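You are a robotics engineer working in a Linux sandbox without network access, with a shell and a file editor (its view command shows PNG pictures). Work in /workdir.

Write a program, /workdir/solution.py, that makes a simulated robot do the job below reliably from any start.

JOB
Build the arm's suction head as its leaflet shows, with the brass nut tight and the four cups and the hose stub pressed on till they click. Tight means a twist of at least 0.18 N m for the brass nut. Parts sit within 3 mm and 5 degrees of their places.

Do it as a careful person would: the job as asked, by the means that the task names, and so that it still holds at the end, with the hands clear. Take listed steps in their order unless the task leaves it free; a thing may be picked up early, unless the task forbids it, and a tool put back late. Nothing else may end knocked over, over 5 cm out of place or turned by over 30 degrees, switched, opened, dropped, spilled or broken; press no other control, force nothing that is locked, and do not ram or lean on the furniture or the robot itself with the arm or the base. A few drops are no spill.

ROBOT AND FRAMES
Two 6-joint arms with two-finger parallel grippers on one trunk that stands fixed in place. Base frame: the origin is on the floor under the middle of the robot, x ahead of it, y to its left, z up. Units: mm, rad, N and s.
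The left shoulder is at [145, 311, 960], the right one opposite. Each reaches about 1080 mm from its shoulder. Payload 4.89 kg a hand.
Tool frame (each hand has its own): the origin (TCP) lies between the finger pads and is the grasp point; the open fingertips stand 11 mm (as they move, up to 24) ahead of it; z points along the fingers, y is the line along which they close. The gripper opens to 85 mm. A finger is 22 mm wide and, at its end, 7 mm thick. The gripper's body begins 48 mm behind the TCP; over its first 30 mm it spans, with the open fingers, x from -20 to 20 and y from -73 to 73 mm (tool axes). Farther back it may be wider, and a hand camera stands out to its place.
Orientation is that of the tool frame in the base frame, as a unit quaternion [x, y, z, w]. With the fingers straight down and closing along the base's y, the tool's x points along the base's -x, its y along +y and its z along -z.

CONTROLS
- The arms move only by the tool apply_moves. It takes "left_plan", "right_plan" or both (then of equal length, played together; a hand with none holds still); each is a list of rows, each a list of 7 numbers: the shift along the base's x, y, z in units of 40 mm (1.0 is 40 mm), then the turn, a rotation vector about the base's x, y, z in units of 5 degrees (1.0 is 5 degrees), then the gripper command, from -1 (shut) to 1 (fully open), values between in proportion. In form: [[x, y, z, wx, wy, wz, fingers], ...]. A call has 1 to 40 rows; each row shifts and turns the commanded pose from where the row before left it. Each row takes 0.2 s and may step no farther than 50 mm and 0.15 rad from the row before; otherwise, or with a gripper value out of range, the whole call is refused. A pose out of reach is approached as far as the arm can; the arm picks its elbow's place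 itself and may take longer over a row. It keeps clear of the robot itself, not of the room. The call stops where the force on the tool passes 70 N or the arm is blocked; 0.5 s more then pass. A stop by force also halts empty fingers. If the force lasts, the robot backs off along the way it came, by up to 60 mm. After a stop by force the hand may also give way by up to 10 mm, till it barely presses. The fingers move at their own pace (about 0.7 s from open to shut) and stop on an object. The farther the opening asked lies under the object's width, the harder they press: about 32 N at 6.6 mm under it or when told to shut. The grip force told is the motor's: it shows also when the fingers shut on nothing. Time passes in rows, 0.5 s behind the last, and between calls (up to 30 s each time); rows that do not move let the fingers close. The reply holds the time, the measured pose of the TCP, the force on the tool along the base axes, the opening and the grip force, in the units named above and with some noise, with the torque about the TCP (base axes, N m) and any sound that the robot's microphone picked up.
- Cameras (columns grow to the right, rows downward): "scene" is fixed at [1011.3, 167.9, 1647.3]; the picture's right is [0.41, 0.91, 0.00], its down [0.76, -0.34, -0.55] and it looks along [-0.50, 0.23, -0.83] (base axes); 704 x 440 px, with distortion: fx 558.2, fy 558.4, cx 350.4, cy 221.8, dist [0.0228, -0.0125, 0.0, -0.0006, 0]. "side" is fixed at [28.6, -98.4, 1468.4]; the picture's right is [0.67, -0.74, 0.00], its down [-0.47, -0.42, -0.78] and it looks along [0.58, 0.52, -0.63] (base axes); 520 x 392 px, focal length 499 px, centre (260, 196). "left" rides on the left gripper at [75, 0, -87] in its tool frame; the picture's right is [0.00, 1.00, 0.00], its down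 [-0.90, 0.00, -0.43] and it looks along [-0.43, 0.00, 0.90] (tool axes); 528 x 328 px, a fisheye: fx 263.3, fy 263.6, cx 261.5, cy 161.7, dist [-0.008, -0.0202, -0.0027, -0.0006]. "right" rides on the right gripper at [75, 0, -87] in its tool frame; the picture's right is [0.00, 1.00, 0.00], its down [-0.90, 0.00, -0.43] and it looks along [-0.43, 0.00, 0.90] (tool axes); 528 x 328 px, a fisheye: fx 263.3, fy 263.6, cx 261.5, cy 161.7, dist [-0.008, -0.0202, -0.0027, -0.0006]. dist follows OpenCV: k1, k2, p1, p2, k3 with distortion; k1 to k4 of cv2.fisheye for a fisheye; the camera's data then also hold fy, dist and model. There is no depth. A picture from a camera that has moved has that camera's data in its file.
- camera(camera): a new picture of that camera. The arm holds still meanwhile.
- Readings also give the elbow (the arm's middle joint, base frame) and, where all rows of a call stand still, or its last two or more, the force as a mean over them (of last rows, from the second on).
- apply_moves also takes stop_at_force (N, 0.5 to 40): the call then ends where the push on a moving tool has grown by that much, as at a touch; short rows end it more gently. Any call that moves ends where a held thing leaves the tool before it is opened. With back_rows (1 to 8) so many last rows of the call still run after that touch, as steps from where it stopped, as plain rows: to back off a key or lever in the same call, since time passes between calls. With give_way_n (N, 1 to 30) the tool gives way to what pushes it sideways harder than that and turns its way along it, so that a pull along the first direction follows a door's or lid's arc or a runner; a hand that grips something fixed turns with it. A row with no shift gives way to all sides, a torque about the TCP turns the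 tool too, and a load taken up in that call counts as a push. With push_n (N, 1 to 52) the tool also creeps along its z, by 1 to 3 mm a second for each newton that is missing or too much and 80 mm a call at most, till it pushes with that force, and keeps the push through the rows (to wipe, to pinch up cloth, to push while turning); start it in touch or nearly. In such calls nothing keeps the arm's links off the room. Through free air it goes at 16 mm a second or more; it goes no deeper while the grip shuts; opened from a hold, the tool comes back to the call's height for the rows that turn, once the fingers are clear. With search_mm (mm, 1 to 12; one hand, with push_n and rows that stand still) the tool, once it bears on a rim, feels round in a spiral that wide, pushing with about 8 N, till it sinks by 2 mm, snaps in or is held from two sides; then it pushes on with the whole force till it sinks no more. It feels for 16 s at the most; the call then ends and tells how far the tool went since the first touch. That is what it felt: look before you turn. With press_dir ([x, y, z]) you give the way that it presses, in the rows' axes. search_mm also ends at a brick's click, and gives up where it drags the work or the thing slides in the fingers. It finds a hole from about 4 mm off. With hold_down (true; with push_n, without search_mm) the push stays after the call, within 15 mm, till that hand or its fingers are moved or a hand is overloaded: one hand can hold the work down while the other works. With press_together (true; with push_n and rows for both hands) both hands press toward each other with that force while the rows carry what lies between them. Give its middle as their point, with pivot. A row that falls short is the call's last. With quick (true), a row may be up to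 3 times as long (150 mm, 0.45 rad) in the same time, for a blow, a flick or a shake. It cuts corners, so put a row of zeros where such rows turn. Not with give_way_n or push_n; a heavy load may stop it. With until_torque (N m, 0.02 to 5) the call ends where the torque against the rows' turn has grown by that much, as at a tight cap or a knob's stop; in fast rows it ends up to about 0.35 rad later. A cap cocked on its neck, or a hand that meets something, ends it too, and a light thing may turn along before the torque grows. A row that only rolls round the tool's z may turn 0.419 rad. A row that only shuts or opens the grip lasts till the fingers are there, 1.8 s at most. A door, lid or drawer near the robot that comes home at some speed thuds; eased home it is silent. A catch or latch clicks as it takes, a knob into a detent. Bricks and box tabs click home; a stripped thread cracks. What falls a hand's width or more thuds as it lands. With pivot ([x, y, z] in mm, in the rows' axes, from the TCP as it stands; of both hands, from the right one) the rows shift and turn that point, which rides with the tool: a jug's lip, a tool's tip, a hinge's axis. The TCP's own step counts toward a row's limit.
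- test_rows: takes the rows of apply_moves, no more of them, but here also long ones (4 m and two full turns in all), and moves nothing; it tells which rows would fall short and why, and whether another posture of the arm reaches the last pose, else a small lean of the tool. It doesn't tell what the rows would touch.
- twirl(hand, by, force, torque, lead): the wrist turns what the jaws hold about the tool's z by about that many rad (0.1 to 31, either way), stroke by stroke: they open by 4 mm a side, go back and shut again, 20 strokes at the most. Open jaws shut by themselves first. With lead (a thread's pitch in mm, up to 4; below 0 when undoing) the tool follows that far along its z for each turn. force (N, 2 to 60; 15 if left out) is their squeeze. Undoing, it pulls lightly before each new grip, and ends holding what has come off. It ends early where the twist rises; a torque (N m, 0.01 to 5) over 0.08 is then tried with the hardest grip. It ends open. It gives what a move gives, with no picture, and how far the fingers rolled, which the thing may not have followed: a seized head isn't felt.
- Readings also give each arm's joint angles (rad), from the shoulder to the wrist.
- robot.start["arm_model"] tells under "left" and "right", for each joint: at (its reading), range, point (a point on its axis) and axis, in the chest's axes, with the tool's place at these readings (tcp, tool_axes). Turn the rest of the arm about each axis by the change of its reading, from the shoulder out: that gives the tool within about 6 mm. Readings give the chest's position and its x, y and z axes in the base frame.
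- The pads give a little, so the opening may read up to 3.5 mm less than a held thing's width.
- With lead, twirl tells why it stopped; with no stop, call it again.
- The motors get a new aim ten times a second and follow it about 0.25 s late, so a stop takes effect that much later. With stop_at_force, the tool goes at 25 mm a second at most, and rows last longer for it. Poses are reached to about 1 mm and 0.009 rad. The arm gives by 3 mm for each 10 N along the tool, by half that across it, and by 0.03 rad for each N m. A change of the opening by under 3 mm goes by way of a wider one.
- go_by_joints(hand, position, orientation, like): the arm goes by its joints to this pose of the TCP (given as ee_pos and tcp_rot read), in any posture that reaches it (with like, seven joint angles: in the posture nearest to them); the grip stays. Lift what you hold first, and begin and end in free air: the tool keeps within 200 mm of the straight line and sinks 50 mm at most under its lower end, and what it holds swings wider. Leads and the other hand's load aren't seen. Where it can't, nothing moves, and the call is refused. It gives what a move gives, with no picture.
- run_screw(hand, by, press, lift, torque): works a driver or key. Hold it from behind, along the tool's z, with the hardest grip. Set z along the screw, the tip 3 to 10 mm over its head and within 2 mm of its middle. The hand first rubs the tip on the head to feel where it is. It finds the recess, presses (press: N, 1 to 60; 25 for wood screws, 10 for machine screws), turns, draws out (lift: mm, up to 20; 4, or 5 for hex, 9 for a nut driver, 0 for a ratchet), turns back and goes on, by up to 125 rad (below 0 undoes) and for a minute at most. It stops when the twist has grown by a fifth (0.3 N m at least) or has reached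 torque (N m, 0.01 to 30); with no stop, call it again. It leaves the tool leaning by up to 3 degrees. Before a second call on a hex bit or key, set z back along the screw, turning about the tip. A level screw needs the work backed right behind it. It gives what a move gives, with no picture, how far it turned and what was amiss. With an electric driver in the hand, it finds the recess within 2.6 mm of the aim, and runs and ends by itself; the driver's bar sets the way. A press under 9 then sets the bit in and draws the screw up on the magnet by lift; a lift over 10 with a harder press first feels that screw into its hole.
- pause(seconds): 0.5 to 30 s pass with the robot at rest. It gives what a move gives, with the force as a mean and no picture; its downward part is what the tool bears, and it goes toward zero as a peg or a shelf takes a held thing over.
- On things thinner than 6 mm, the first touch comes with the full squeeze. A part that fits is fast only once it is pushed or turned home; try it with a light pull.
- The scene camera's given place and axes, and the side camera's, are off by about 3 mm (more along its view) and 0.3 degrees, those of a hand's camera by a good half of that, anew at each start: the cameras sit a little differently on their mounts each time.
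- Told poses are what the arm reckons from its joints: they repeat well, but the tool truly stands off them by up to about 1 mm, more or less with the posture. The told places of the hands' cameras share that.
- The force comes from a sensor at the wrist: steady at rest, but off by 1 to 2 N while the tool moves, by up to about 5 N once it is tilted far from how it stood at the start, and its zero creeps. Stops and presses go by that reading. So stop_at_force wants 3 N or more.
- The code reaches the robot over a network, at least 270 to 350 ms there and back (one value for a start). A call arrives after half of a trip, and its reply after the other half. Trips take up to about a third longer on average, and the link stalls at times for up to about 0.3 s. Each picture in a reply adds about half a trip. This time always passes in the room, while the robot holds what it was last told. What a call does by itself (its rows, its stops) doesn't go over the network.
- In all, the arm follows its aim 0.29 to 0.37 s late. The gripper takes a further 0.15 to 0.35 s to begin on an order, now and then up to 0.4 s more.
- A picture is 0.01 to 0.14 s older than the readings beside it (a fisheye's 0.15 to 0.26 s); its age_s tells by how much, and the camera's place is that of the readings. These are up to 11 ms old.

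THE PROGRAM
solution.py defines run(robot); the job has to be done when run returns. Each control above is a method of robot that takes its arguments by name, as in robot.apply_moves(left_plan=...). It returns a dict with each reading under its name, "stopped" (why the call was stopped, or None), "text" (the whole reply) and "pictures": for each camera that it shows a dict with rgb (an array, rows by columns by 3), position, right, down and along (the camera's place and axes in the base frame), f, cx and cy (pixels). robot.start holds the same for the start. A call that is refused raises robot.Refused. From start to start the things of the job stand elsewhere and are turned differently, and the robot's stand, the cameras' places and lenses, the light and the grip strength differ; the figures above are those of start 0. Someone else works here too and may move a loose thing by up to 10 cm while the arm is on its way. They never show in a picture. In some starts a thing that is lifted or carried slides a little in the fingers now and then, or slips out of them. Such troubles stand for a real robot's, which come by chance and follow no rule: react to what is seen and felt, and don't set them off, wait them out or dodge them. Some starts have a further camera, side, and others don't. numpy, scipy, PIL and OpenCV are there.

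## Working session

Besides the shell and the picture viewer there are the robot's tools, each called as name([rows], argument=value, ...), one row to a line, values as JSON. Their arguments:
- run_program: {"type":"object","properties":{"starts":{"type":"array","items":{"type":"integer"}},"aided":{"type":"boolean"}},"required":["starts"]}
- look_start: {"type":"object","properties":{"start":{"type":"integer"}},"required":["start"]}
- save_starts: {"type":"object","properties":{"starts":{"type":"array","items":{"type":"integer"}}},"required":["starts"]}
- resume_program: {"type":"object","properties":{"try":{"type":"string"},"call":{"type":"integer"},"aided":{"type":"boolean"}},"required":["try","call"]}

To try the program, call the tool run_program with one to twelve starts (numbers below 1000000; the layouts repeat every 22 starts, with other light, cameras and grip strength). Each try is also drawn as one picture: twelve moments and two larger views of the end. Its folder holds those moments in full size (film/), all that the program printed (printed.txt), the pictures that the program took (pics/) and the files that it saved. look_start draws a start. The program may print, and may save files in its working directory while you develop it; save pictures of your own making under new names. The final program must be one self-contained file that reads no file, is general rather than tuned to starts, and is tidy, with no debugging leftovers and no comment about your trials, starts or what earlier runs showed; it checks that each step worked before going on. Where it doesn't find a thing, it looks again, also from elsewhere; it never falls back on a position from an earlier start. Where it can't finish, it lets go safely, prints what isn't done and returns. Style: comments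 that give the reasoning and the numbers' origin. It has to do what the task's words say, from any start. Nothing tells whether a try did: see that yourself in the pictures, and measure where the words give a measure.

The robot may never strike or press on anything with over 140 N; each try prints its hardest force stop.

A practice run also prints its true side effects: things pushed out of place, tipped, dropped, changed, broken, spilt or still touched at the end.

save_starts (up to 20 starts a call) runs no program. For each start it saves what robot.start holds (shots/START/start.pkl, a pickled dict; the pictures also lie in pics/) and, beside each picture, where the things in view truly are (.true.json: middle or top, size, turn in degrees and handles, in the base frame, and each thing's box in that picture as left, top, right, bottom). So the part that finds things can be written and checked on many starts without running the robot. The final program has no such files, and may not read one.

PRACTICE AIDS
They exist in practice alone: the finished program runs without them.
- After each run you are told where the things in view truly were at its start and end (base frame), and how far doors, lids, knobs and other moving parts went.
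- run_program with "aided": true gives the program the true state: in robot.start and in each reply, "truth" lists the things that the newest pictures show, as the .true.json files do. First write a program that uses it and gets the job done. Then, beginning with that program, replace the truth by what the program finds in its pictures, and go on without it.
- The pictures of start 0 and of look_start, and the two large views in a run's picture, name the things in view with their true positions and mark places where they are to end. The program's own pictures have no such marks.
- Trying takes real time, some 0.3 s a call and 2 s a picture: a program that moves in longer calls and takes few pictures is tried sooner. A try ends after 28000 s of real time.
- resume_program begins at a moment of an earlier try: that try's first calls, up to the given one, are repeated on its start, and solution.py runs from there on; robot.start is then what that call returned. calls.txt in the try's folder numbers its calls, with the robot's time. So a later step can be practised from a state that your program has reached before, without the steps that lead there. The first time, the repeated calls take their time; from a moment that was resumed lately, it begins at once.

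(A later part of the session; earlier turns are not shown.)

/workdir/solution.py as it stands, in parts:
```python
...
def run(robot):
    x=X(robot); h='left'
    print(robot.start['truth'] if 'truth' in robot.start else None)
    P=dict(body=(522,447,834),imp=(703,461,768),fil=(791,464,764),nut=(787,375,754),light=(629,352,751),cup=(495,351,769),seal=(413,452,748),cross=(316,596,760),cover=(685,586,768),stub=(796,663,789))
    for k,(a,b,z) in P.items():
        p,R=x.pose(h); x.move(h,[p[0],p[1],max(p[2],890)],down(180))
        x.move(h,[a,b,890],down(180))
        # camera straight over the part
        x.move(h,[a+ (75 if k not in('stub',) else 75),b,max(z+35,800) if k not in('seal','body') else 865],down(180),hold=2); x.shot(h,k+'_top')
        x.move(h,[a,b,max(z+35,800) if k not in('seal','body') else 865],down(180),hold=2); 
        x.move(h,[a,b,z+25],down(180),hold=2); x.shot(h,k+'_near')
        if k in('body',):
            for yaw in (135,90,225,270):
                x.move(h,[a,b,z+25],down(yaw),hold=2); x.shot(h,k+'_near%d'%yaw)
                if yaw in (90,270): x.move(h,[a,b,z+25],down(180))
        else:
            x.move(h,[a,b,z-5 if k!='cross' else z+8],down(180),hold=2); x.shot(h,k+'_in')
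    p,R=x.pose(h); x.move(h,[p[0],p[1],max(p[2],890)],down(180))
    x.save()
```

run_program(starts=[0], aided=true)

```text
start 0: the program crashed; ended at 6 s after 4 calls; force stops 0; side effects: none; picture: runs/005_start0/film.png
truly, at the start (base frame, mm): head body middle [522.0, 460.0, 787.0], turned 92.0 degrees; impeller middle [703.0, 461.0, 754.0], turned 33.0 degrees; pleated filter middle [791.0, 464.0, 752.0], turned -141.0 degrees; seal ring middle [413.0, 452.0, 744.0], turned 1.0 degrees; filter cover middle [685.0, 586.0, 754.0], turned 51.0 degrees; nozzle cross middle [316.0, 596.0, 750.0], turned -95.0 degrees; light ring middle [629.0, 352.0, 745.0], turned 165.0 degrees; brass nut middle [787.0, 375.0, 747.0], turned 80.0 degrees; suction cup middle [495.0, 351.0, 754.0], turned 9.0 degrees; suction cup middle [324.0, 381.0, 754.0], turned -80.0 degrees; suction cup middle [758.0, 593.0, 754.0], turned -58.0 degrees; suction cup middle [576.0, 577.0, 754.0], turned -73.0 degrees; hose stub middle [796.0, 663.0, 764.0], turned -29.0 degrees
truly, at the end (base frame, mm): head body middle [522.0, 460.0, 787.0], turned 92.0 degrees; impeller middle [703.0, 461.0, 754.0], turned 33.0 degrees; pleated filter middle [791.0, 464.0, 752.0], turned -141.0 degrees; seal ring middle [413.0, 452.0, 744.0], turned 1.0 degrees; filter cover middle [685.0, 586.0, 754.0], turned 51.0 degrees; nozzle cross middle [316.0, 596.0, 750.0], turned -95.0 degrees; light ring middle [629.0, 352.0, 745.0], turned 165.0 degrees; brass nut middle [787.0, 375.0, 747.0], turned 80.0 degrees; suction cup middle [495.0, 351.0, 754.0], turned 9.0 degrees; suction cup middle [324.0, 381.0, 754.0], turned -80.0 degrees; suction cup middle [758.0,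 593.0, 754.0], turned -58.0 degrees; suction cup middle [576.0, 577.0, 754.0], turned -73.0 degrees; hose stub middle [796.0, 663.0, 764.0], turned -29.0 degrees; yellow heat sink middle [862.0, 448.0, 748.0], turned 0.0 degrees; red heat sink middle [862.0, 520.0, 748.0], turned 0.0 degrees; purple heat sink middle [862.0, 592.0, 748.0], turned 0.0 degrees
tilt': 0, 'foot_top_z': [740.0, 834.0]}, {'name': 'impeller', 'centre': [703.0, 461.0, 754.0], 'size': [42.0, 42.0, 28.0], 'yaw': 33.0, 'tilt': 0, 'foot_top_z': [740.0, 768.0]}, {'name': 'pleated filter', 'centre': [791.0, 464.0, 752.0], 'size': [40.0, 40.0, 24.0], 'yaw': -141.0, 'tilt': 0, 'foot_top_z': [740.0, 764.0]}, {'name': 'seal ring', 'centre': [413.0, 452.0, 744.0], 'size': [59.0, 59.0, 8.0], 'yaw': 1.0, 'tilt': 0, 'foot_top_z': [740.0, 748.0]}, {'name': 'filter cover', 'centre': [685.0, 586.0, 754.0], 'size': [56.0, 56.0, 28.0], 'yaw': 51.0, 'tilt': 0, 'foot_top_z': [740.0, 768.0]}, {'name': 'nozzle cross', 'centre': [316.0, 596.0, 750.0], 'size': [106.0, 106.0, 20.0], 'yaw': -95.0, 'tilt': 0, 'foot_top_z': [740.0, 760.0]}, {'name': 'light ring', 'centre': [629.0, 352.0, 745.0], 'size': [50.0, 50.0, 11.0], 'yaw': 165.0, 'tilt': 0, 'foot_top_z': [740.0, 751.0]}, {'name': 'brass nut', 'centre': [787.0, 375.0, 747.0], 'size': [29.0, 29.0, 14.0], 'yaw': 80.0, 'tilt': 0, 'foot_top_z': [740.0, 754.0]}, {'name': 'suction cup', 'centre': [495.0, 351.0, 754.0], 'size': [21.0, 21.0, 29.0], 'yaw': 9.0, 'tilt': 0, 'foot_top_z': [740.0, 769.0]}, {'name': 'suction cup', 'centre': [324.0, 381.0, 754.0], 'size': [21.0, 21.0, 29.0], 'yaw': -80.0, 'tilt': 0, 'foot_top_z': [740.0, 769.0]}, {'name': 'suction cup', 'centre': [758.0, 593.0, 754.0], 'size': [21.0, 21.0, 29.0], 'yaw': -58.0, 'tilt': 0, 'foot_top_z': [740.0, 769.0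]}, {'name': 'suction cup', 'centre': [576.0, 577.0, 754.0], 'size': [21.0, 21.0, 29.0], 'yaw': -73.0, 'tilt': 0, 'foot_top_z': [740.0, 769.0]}, {'name': 'hose stub', 'centre': [796.0, 663.0, 764.0], 'size': [26.0, 26.0, 49.0], 'yaw': -29.0, 'tilt': 0, 'foot_top_z': [740.0, 789.0]}]
Traceback (most recent call last):
  File "solution.py", line 48, in run
    x.move(h,[a+ (75 if k not in('stub',) else 75),b,max(z+35,800) if k not in('seal','body') else 865],down(180),hold=2); x.shot(h,k+'_top')
                                                                                                                           ~~~~~~^^^^^^^^^^^^
  File "solution.py", line 27, in shot
    d['tcp']=r[h+'_ee_pos']; d['q']=r[h+'_tcp_rot']; d['width']=r[h+'_width']; d['joints']=r[h+'_joint angles']
             ~^^^^^^^^^^^^^
KeyError: 'left_ee_pos'
```

```bash
cd /workdir; sed -i "s/d\['tcp'\]=r\[h+'_ee_pos'\]; d\['q'\]=r\[h+'_tcp_rot'\]; d\['width'\]=r\[h+'_width'\]; d\['joints'\]=r\[h+'_joint angles'\]/d['tcp']=s.r[h+'_ee_pos']; d['q']=s.r[h+'_tcp_rot']; d['width']=s.r[h+'_width']; d['joints']=s.r[h+'_joint angles']; d['text']=r['text']/" dev/explib.py solution.py; sed -i "s/    print(robot.start\['truth'\].*//" solution.py; sed -i "s/^    x.save()/    x.save(); print(x.shots[0]['text'])/" solution.py
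```

```text
(no output)
```

run_program(starts=[0], aided=true)

```text
start 0: the program ran to its end; ended at 144 s after 99 calls; force stops 1, the hardest at 70 N; side effects: none; picture: runs/006_start0/film.png
truly, at the start (base frame, mm): head body middle [522.0, 460.0, 787.0], turned 92.0 degrees; impeller middle [703.0, 461.0, 754.0], turned 33.0 degrees; pleated filter middle [791.0, 464.0, 752.0], turned -141.0 degrees; seal ring middle [413.0, 452.0, 744.0], turned 1.0 degrees; filter cover middle [685.0, 586.0, 754.0], turned 51.0 degrees; nozzle cross middle [316.0, 596.0, 750.0], turned -95.0 degrees; light ring middle [629.0, 352.0, 745.0], turned 165.0 degrees; brass nut middle [787.0, 375.0, 747.0], turned 80.0 degrees; suction cup middle [495.0, 351.0, 754.0], turned 9.0 degrees; suction cup middle [324.0, 381.0, 754.0], turned -80.0 degrees; suction cup middle [758.0, 593.0, 754.0], turned -58.0 degrees; suction cup middle [576.0, 577.0, 754.0], turned -73.0 degrees; hose stub middle [796.0, 663.0, 764.0], turned -29.0 degrees
truly, at the end (base frame, mm): head body middle [522.0, 460.0, 787.0], turned 92.0 degrees; impeller middle [703.0, 461.0, 754.0], turned 33.0 degrees; pleated filter middle [791.0, 464.0, 752.0], turned -141.0 degrees; seal ring middle [413.0, 452.0, 744.0], turned 1.0 degrees; filter cover middle [685.0, 586.0, 754.0], turned 51.0 degrees; nozzle cross middle [316.0, 596.0, 750.0], turned -95.0 degrees; light ring middle [629.0, 352.0, 745.0], turned 165.0 degrees; brass nut middle [787.0, 375.0, 747.0], turned 80.0 degrees; suction cup middle [495.0, 351.0, 754.0], turned 9.0 degrees; suction cup middle [324.0, 381.0, 754.0], turned -80.0 degrees; suction cup middle [758.0, 593.0, 754.0], turned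 -58.0 degrees; suction cup middle [576.0, 577.0, 754.0], turned -73.0 degrees; hose stub middle [796.0, 663.0, 764.0], turned -29.0 degrees; blue heat sink middle [862.0, 664.0, 748.0], turned 0.0 degrees; purple heat sink middle [862.0, 592.0, 748.0], turned 0.0 degrees; yellow driver module middle [920.0, 664.0, 751.0], turned 0.0 degrees
taken
```

```bash
cd /workdir; ls runs/006_start0; cat > dev/sheet.py <<'E'
import pickle,cv2,numpy as np,sys
def sheet(shots,out,cols=3,scale=1.0,crop=None,gain=1.0):
    ims=[]
    for d in shots:
        im=d['rgb'][:,:,::-1]
        if crop: im=im[crop[1]:crop[3],crop[0]:crop[2]]
        im=cv2.resize(np.ascontiguousarray(im),None,fx=scale,fy=scale,interpolation=cv2.INTER_CUBIC)
        im=np.clip(im*gain,0,255).astype(np.uint8)
        cv2.putText(im,str(d.get('tag','')),(4,16),0,0.55,(0,255,255),1); ims.append(im)
    while len(ims)%cols: ims.append(ims[0]*0)
    cv2.imwrite(out,np.vstack([np.hstack(ims[i:i+cols]) for i in range(0,len(ims),cols)]))
E
python3 - <<'E'
import sys; sys.path.insert(0,'dev')
from sheet import *
S=pickle.load(open('runs/006_start0/shots.pkl','rb'))
for i,d in enumerate(S): print(i,d['tag'],d['tcp'],d['q'])
sheet(S[:6],'dev/a.png',cols=2,scale=1.7,gain=1.3)
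E
```

```text
calls.txt
film
film.png
pics
printed.txt
shots.pkl
solution.py
0 body_top [597.3, 446.8, 865.3] [-0.003, 1.0, 0.003, 0.002]
1 body_near [522.3, 447.2, 858.7] [0.001, 1.0, -0.002, 0.0]
2 body_near135 [522.3, 447.0, 858.9] [0.381, 0.925, 0.002, 0.0]
3 body_near90 [522.4, 447.0, 858.9] [0.707, 0.707, 0.002, -0.001]
4 body_near225 [522.3, 447.1, 858.8] [-0.383, 0.924, 0.001, 0.001]
5 body_near270 [522.2, 447.1, 858.8] [0.708, -0.706, -0.001, -0.001]
6 imp_top [778.0, 460.8, 802.7] [0.0, 1.0, -0.001, 0.001]
7 imp_near [702.3, 461.0, 792.5] [-0.001, 1.0, -0.001, 0.001]
8 imp_in [703.1, 461.5, 763.0] [0.004, 1.0, 0.001, -0.003]
9 fil_top [866.0, 464.4, 799.4] [0.0, 1.0, 0.003, -0.001]
10 fil_near [790.9, 463.9, 788.8] [0.0, 1.0, 0.003, 0.001]
11 fil_in [791.1, 463.9, 758.6] [0.0, 1.0, -0.002, 0.0]
12 nut_top [862.4, 375.6, 799.6] [-0.001, 1.0, 0.0, 0.0]
13 nut_near [787.0, 374.1, 779.3] [-0.001, 1.0, 0.0, -0.002]
14 nut_in [786.7, 375.2, 752.0] [-0.001, 1.0, 0.0, 0.002]
15 light_top [704.8, 351.7, 799.4] [0.004, 1.0, -0.002, 0.0]
16 light_near [628.8, 352.5, 775.5] [-0.002, 1.0, -0.002, -0.001]
17 light_in [629.2, 352.0, 751.7] [0.003, 1.0, 0.001, 0.002]
18 cup_top [570.2, 350.7, 804.7] [0.004, 1.0, 0.002, -0.001]
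19 cup_near [495.4, 351.0, 793.6] [0.003, 1.0, -0.002, 0.001]
20 cup_in [495.0, 351.5, 764.5] [-0.002, 1.0, -0.003, 0.001]
21 seal_top [488.6, 451.4, 865.0] [-0.002, 1.0, 0.0, -0.002]
22 seal_near [412.6, 452.1, 772.8] [-0.002, 1.0, 0.0, -0.002]
23 seal_in [412.6, 452.1, 751.5] [-0.002, 1.0, 0.0, -0.002]
24 cross_top [391.4, 595.4, 799.8] [-0.001, 1.0, 0.001, 0.002]
25 cross_near [315.4, 596.1, 785.5] [0.002, 1.0, -0.001, -0.004]
26 cross_in [316.4, 595.6, 768.2] [0.002, 1.0, 0.002, 0.003]
27 cover_top [760.0, 586.1, 802.7] [-0.001, 1.0, 0.0, 0.002]
28 cover_near [684.7, 586.3, 792.5] [0.003, 1.0, -0.002, -0.003]
29 cover_in [684.8, 586.2, 763.3] [-0.002, 1.0, 0.003, -0.001]
30 stub_top [871.2, 663.2, 823.0] [0.002, 1.0, 0.003, -0.001]
31 stub_near [796.2, 662.6, 813.6] [-0.002, 1.0, -0.003, 0.002]
32 stub_in [796.0, 663.7, 784.4] [0.003, 1.0, 0.003, -0.001]
```

View /workdir/dev/a.png

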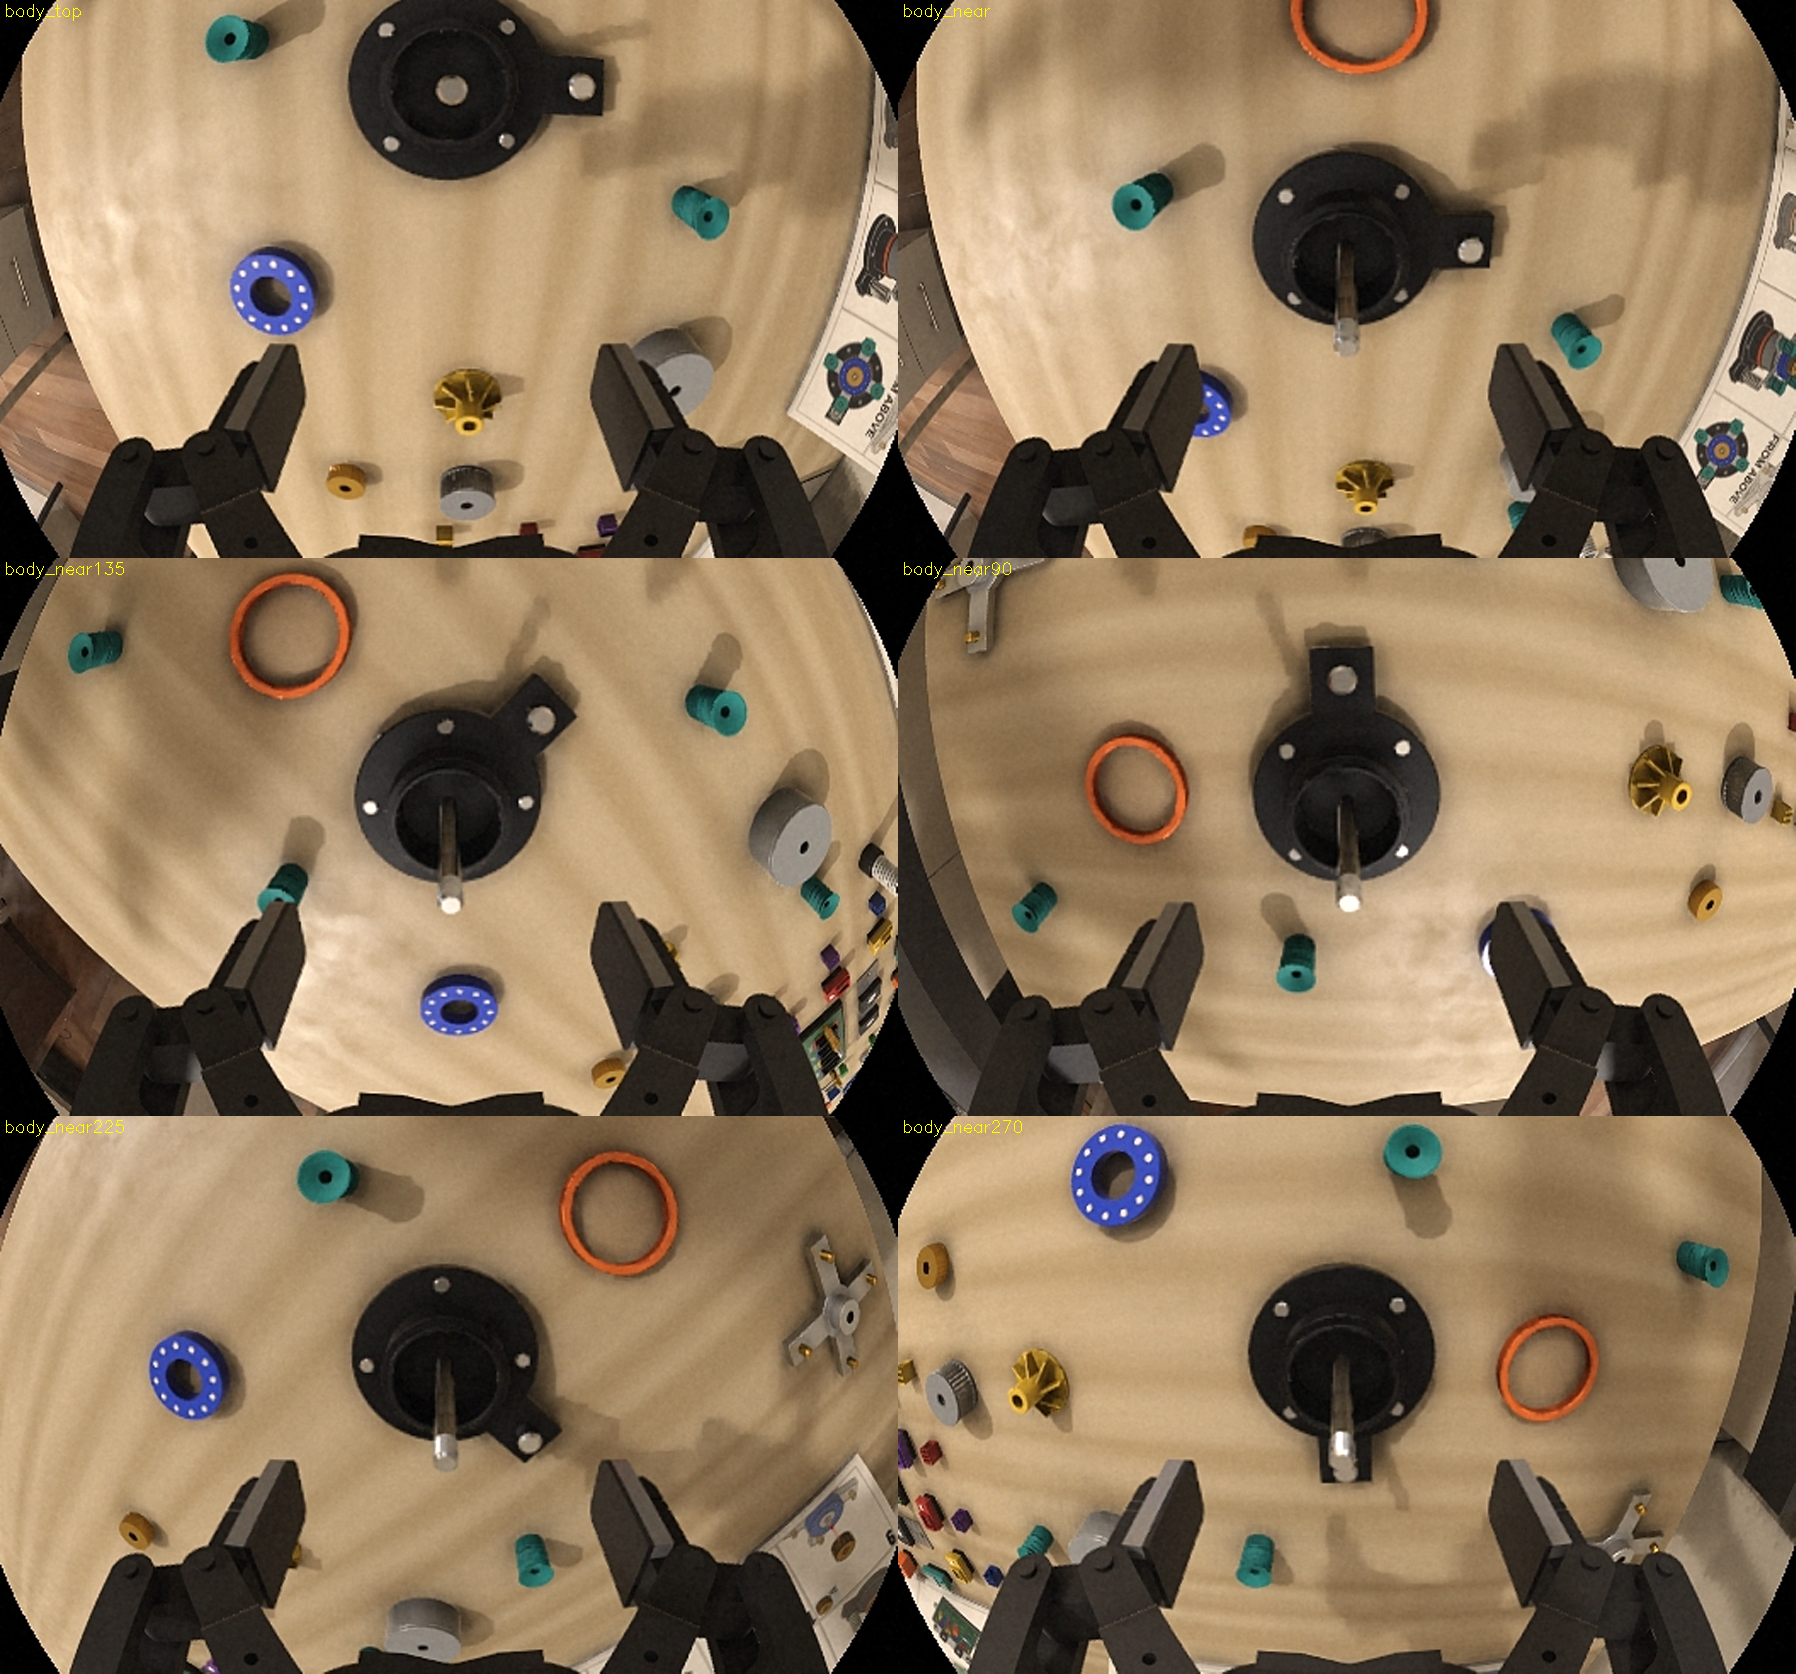

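```bash
cd /workdir; python3 - <<'E'
import sys; sys.path.insert(0,'dev')
from sheet import *
S=pickle.load(open('runs/006_start0/shots.pkl','rb'))
def cr(d):
    d=dict(d)
    if d['tag'].endswith('top'): d['rgb']=d['rgb'][0:140,180:340]
    elif d['tag'].endswith('near'): d['rgb']=d['rgb'][125:265,180:340]
    else: d['rgb']=d['rgb'][165:305,180:340]
    return d
S=[cr(d) for d in S[6:]]
sheet(S[:9],'dev/a.png',cols=3,scale=3.6,gain=1.3)
sheet(S[9:18],'dev/b.png',cols=3,scale=3.6,gain=1.3)
sheet(S[18:27],'dev/c.png',cols=3,scale=3.6,gain=1.3)
E
```

```text
(no output)
```

View /workdir/dev/a.png

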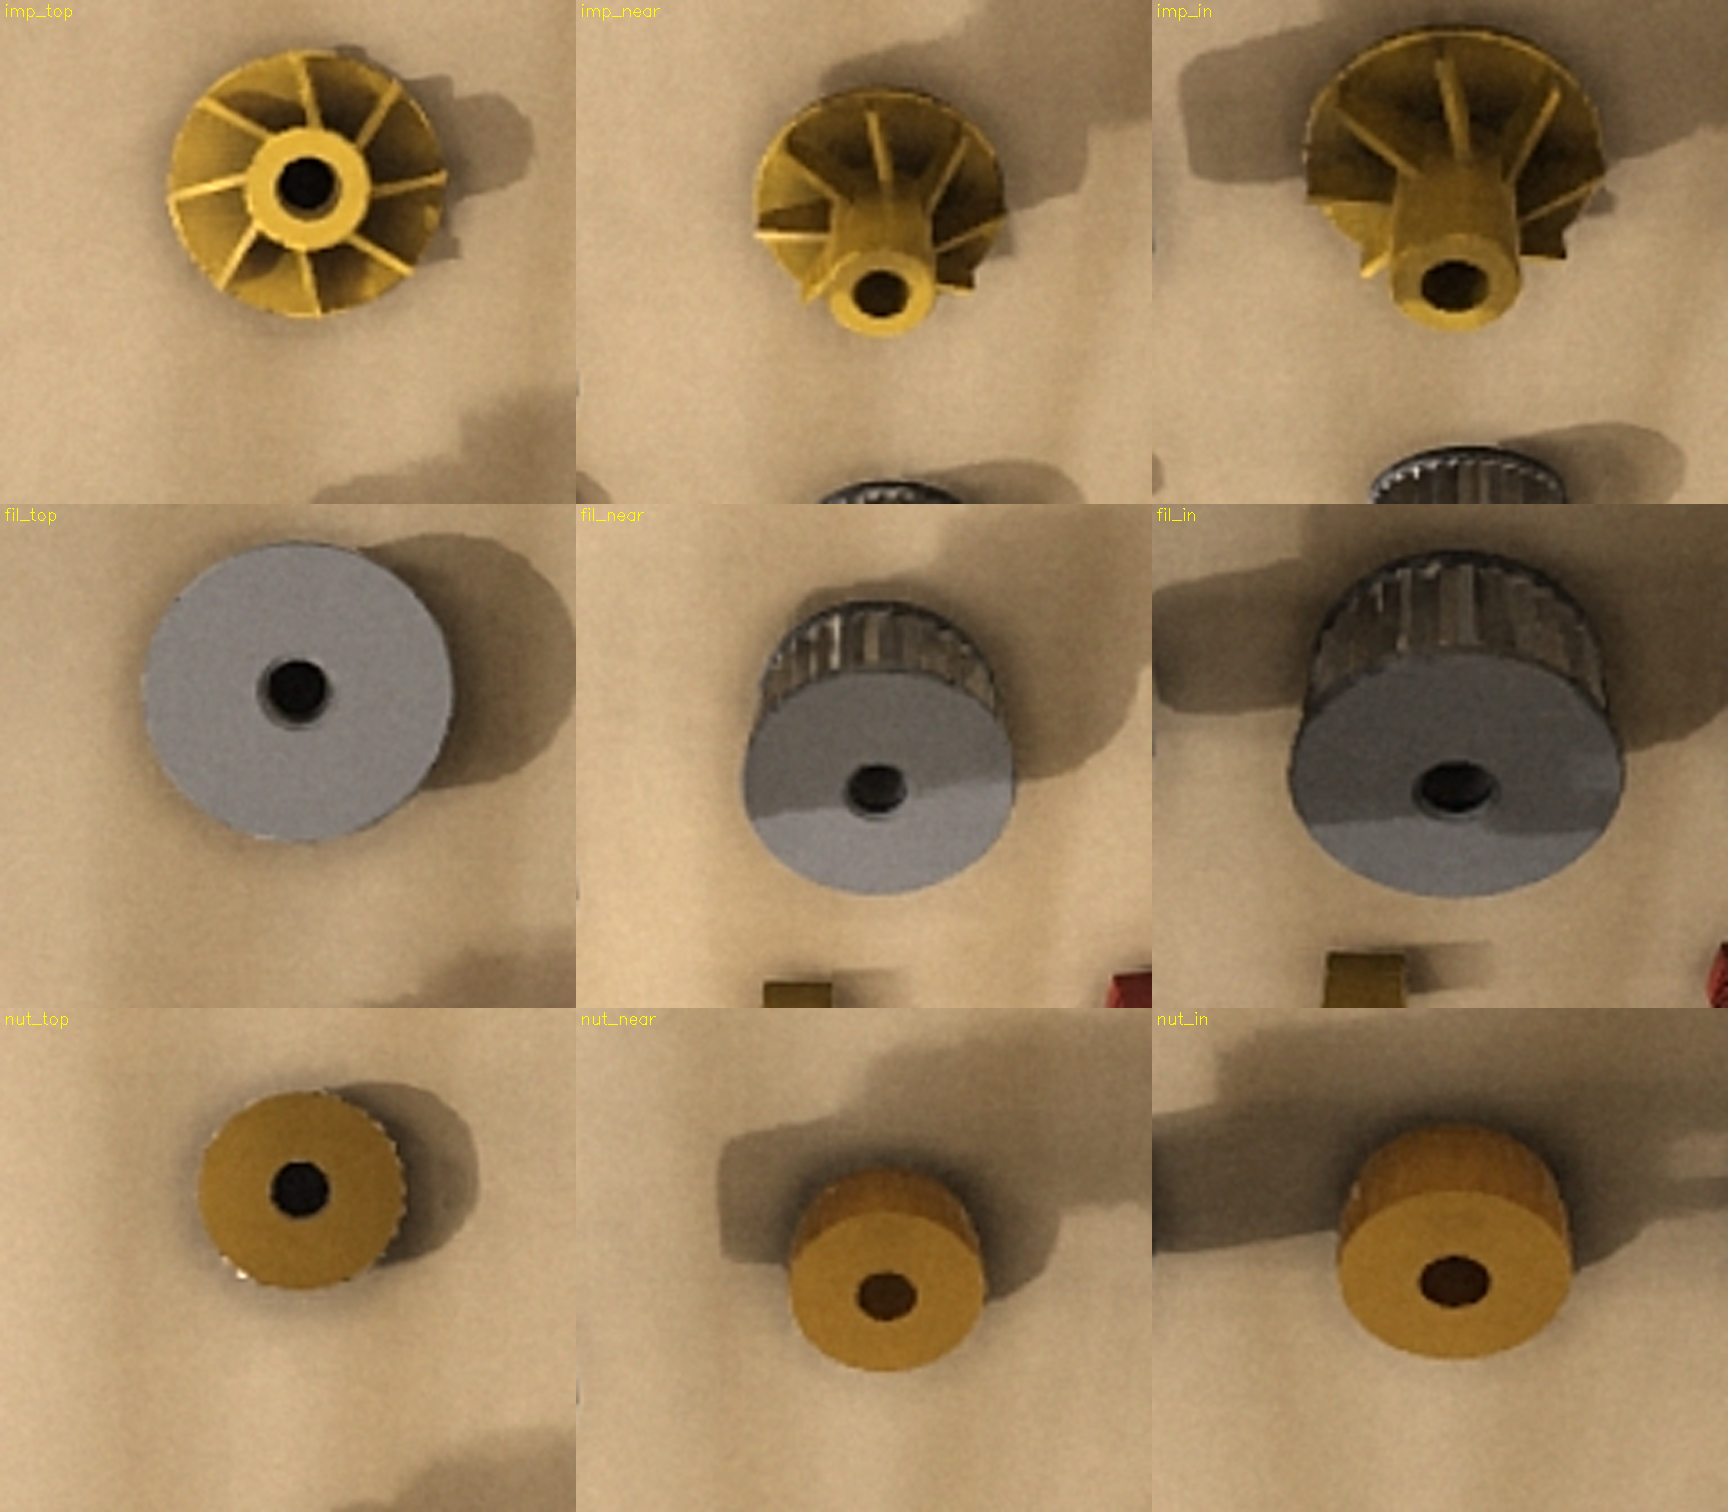

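View /workdir/dev/b.png

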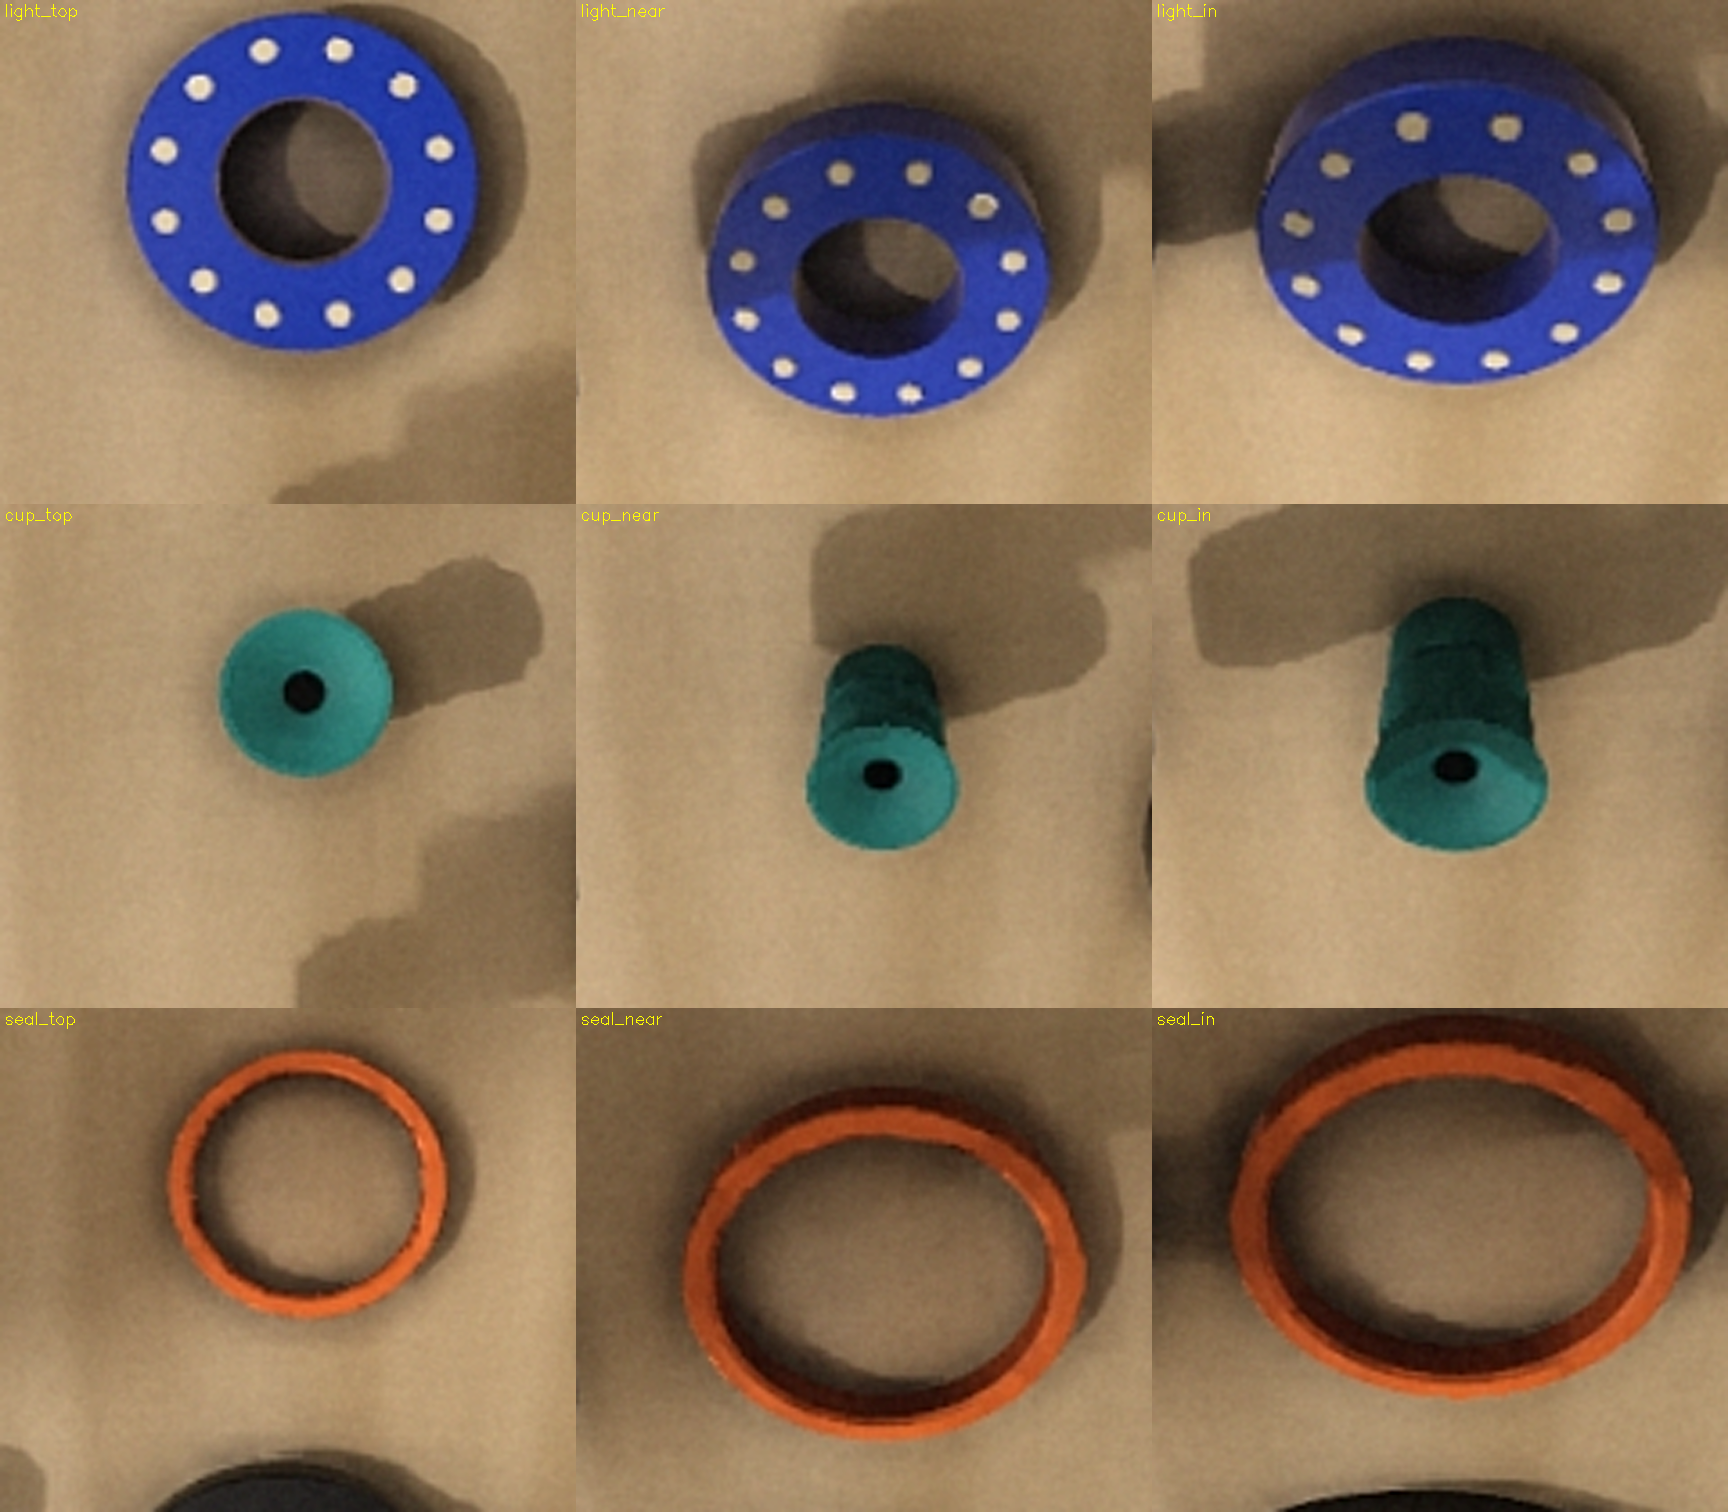

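View /workdir/dev/c.png

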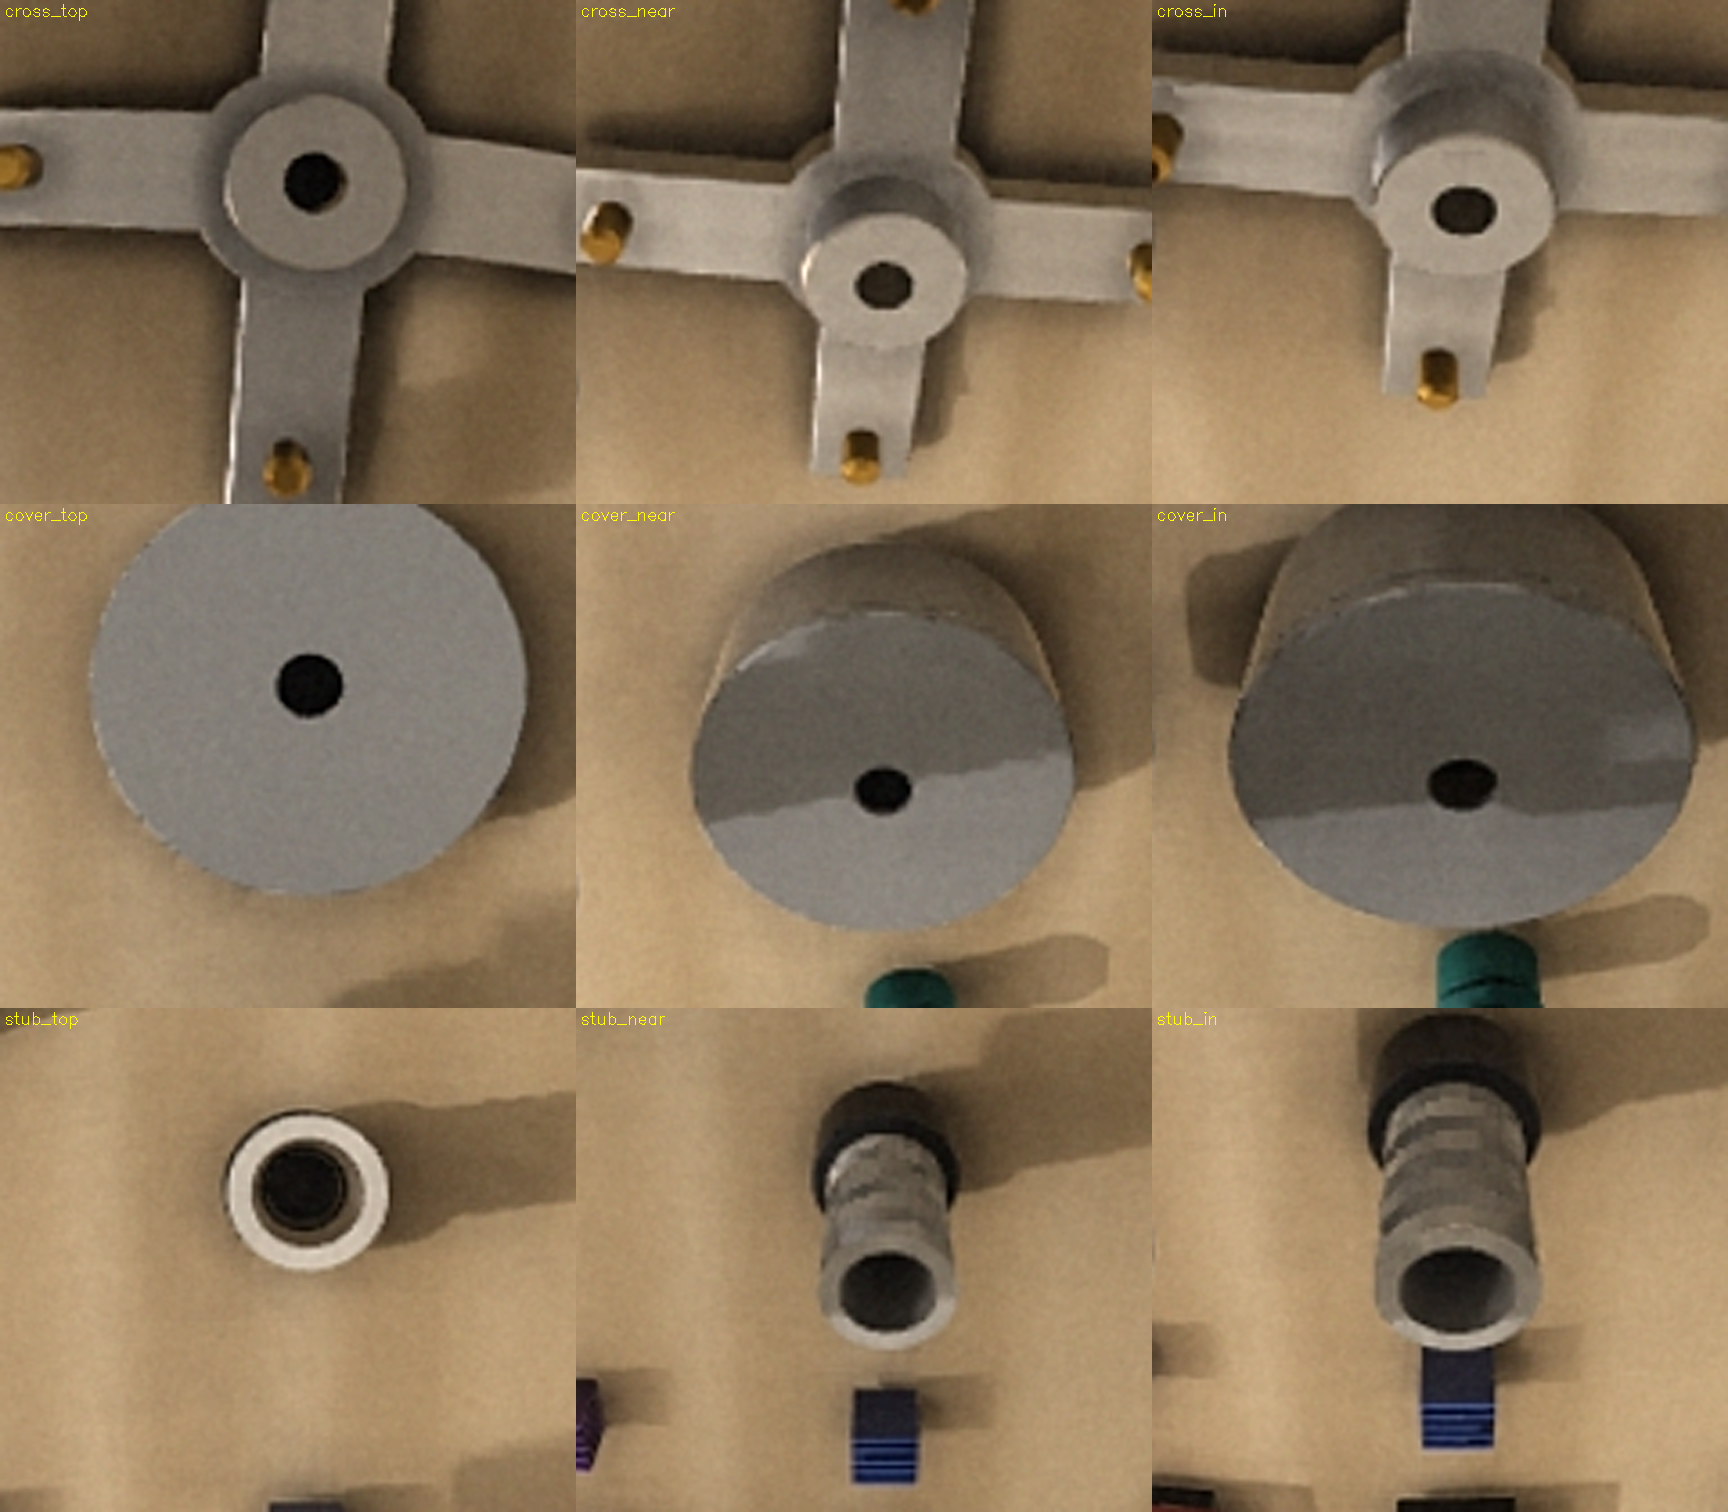

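```bash
cd /workdir; cat > dev/truth.py <<'E'
import json,numpy as np
NAMES={'head body':'body','impeller':'imp','pleated filter':'fil','seal ring':'seal','filter cover':'cover','nozzle cross':'cross','light ring':'light','brass nut':'nut','suction cup':'cup','hose stub':'stub','suction head leaflet':'leaf'}
def truth(s):
    T={}
    for ss in (s,s%22,s%22+22):
      for c in ['scene','left','right','side']:
        try: t=json.load(open(f'/workdir/shots/{ss}/pics/000_{c}.true.json'))
        except Exception: continue
        for o in t['things']:
            if o['name'] in NAMES:
                p=np.array(o['centre'][:2]); n=NAMES[o['name']]
                if n=='body':
                    a=np.radians(o['yaw']); p=p-13.5*np.array([np.cos(a),np.sin(a)])
                T[(n,tuple(o['centre']))]=(n,p,o['yaw'])
    return list(T.values())
E
python3 - <<'E'
import sys; sys.path.insert(0,'dev')
from truth import *
for s in range(22):
    T=truth(s); out=[]
    for n,p,y in T:
        dl=np.hypot(*(p-[60,420])); dr=np.hypot(*(p-[60,-420]))
        out.append(f"{n}:{dl:.0f}/{dr:.0f}"+('!!' if min(dl,dr)>905 else ''))
    P=[(n,p) for n,p,y in T if n!='leaf']
    md=min((np.hypot(*(a[1]-b[1])),a[0],b[0]) for i,a in enumerate(P) for b in P[:i])
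    print(s,' '.join(out),'| min',round(md[0]),md[1:])
E
```

```text
0 body:463/982 imp:644/1091 fil:732/1147 seal:354/941 cover:647/1184 cross:311/1048 light:573/959 nut:728/1077 cup:440/885 cup:267/843 cup:719/1230 cup:539/1123 stub:775/1309 leaf:639/1350 | min 73 ('cup', 'cover')
1 body:1026/910!! imp:599/578 fil:871/606 seal:895/701 cover:758/781 cross:656/842 light:983/712 nut:970/795 cup:656/664 cup:1077/751 cup:855/780 cup:747/548 stub:904/903 leaf:936/1070!! | min 96 ('light', 'seal')
2 body:865/813 imp:733/802 fil:1001/934!! seal:620/518 cover:696/876 cross:564/754 light:845/603 nut:782/708 cup:919/717 cup:717/686 cup:595/844 cup:1029/841 stub:758/901 leaf:896/1064 seal:621/517 cup:918/716 cup:1030/840 stub:759/900 | min 1 ('cup', 'cup')
3 body:868/800 imp:770/821 fil:789/932 seal:609/716 cover:633/613 cross:647/890 light:1026/1022!! nut:957/737 cup:724/746 cup:636/789 cup:845/631 cup:1018/944!! stub:993/872 cross:646/889 | min 1 ('cross', 'cross')
4 body:829/702 imp:735/554 fil:1014/841 seal:609/576 cover:731/769 cross:569/720 light:841/858 nut:984/656 cup:985/721 cup:1053/942!! cup:688/658 cup:641/811 stub:920/626 leaf:869/1012 fil:1013/841 cup:984/721 | min 1 ('cup', 'cup')
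5 body:880/904 imp:758/926 fil:892/999 seal:532/751 cover:808/748 cross:624/941 light:710/677 nut:980/892 cup:897/801 cup:674/744 cup:619/813 cup:771/992 stub:1007/993!! leaf:907/1153!! | min 72 ('cup', 'imp')
6 body:892/839 imp:1058/833 fil:1020/987!! seal:700/566 cover:786/759 cross:759/894 light:941/765 nut:793/608 cup:1035/941!! cup:698/715 cup:914/946!! cup:862/936 stub:1037/881 leaf:962/1119!! | min 57 ('cup', 'cup')
7 body:612/1070 imp:623/827 fil:807/1173 seal:618/900 cover:412/733 cross:427/1028 light:770/1088 nut:490/919 cup:744/1152 cup:345/901 cup:539/888 cup:591/939 stub:677/966 leaf:620/1249 body:611/1069 fil:806/1172 cross:427/1029 | min 1 ('body', 'body')
8 body:896/589 imp:1074/671 fil:753/708 seal:621/529 cover:649/642 cross:667/767 light:955/852 nut:913/780 cup:832/741 cup:758/612 cup:799/654 cup:785/443 stub:1088/922!! leaf:830/958 | min 51 ('cup', 'cup')
9 body:898/815 imp:953/730 fil:735/647 seal:552/624 cover:756/816 cross:588/860 light:948/654 nut:849/904 cup:836/636 cup:674/640 cup:677/558 cup:673/726 stub:1009/964!! leaf:893/1061 | min 61 ('cup', 'fil')
10 body:547/1033 imp:457/1105 fil:792/1279 seal:311/876 cover:686/1043 cross:416/973 light:712/1229 nut:835/1347 cup:490/920 cup:716/1147 cup:372/832 cup:555/1159 stub:759/1107 leaf:668/1333 | min 69 ('nut', 'fil')
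11 body:974/669 imp:971/793 fil:987/949!! seal:543/617 cover:838/814 cross:644/795 light:759/899 nut:830/601 cup:623/681 cup:978/859 cup:747/763 cup:1022/920!! stub:850/923 | min 61 ('cup', 'cup')
12 body:636/1167 imp:423/963 fil:445/1078 seal:308/901 cover:508/971 cross:369/1081 light:755/1258 nut:658/1047 cup:713/1053 cup:571/900 cup:571/1025 cup:520/1143 stub:729/1185 leaf:744/1365 | min 64 ('cup', 'nut')
13 body:829/771 imp:732/771 fil:785/647 seal:567/788 cover:779/932 cross:648/910 light:905/941 nut:941/767 cup:902/881 cup:868/644 cup:953/1012!! cup:1023/933!! stub:969/705 leaf:929/1123!! | min 71 ('cup', 'light')
14 body:856/805 imp:713/644 fil:854/708 seal:856/938 cover:746/831 cross:636/861 light:991/865 nut:986/980!! cup:786/937 cup:853/636 cup:974/908!! cup:779/692 stub:1058/1029!! | min 68 ('cup', 'light')
15 body:913/886 imp:1074/1023!! fil:1038/812 seal:603/754 cover:715/712 cross:764/934 light:1006/1040!! nut:813/825 cup:873/941 cup:846/732 cup:593/860 cup:839/886 stub:964/836 leaf:978/1165!! | min 55 ('cup', 'cup')
16 body:844/793 imp:662/591 fil:882/882 seal:571/847 cover:789/600 cross:709/758 light:916/682 nut:825/929 cup:964/911!! cup:926/751 cup:584/614 cup:1030/877 stub:1030/978!! leaf:892/1062 | min 74 ('stub', 'cup')
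17 body:863/808 imp:552/597 fil:985/853 seal:686/713 cover:989/955!! cross:584/796 light:842/668 nut:1060/932!! cup:912/715 cup:1061/802 cup:768/833 cup:744/633 stub:996/709 leaf:891/1064 | min 72 ('cup', 'light')
18 body:811/768 imp:730/637 fil:940/899 seal:559/710 cover:774/915 cross:665/979 light:892/957 nut:1017/909!! cup:853/1014 cup:929/729 cup:685/892 cup:927/834 stub:967/1011!! | min 72 ('cup', 'fil')
19 body:846/774 imp:545/809 fil:881/621 seal:654/705 cover:745/569 cross:679/854 light:1021/870 nut:874/916 cup:820/859 cup:793/682 cup:865/687 cup:733/704 stub:828/931 | min 63 ('cup', 'nut')
20 body:714/467 imp:511/589 fil:907/713 seal:724/674 cover:724/821 cross:543/807 light:830/689 nut:815/862 cup:607/622 cup:1002/828 cup:889/591 cup:1008/727 stub:966/837 leaf:919/1026!! | min 52 ('stub', 'cup')
21 body:690/1109 imp:490/865 fil:765/1027 seal:400/918 cover:351/793 cross:431/1051 light:573/918 nut:578/835 cup:335/1005 cup:634/969 cup:556/990 cup:618/1130 stub:535/1048 leaf:675/1288 | min 65 ('cup', 'light')
```

```bash
cd /workdir; python3 - <<'E'
import sys; sys.path.insert(0,'dev')
from sheet import *
S=pickle.load(open('runs/006_start0/shots.pkl','rb'))
def cr(d,b):
    d=dict(d); d['rgb']=(255*(d['rgb'][b[1]:b[1]+150,b[0]:b[0]+170]/255.)**0.5).astype(np.uint8); return d
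sheet([cr(S[0],(195,0)),cr(S[1],(195,75)),cr(S[3],(180,45)),cr(S[21],(195,130))],'dev/a.png',cols=2,scale=5)
E
```

```text
(no output)
```

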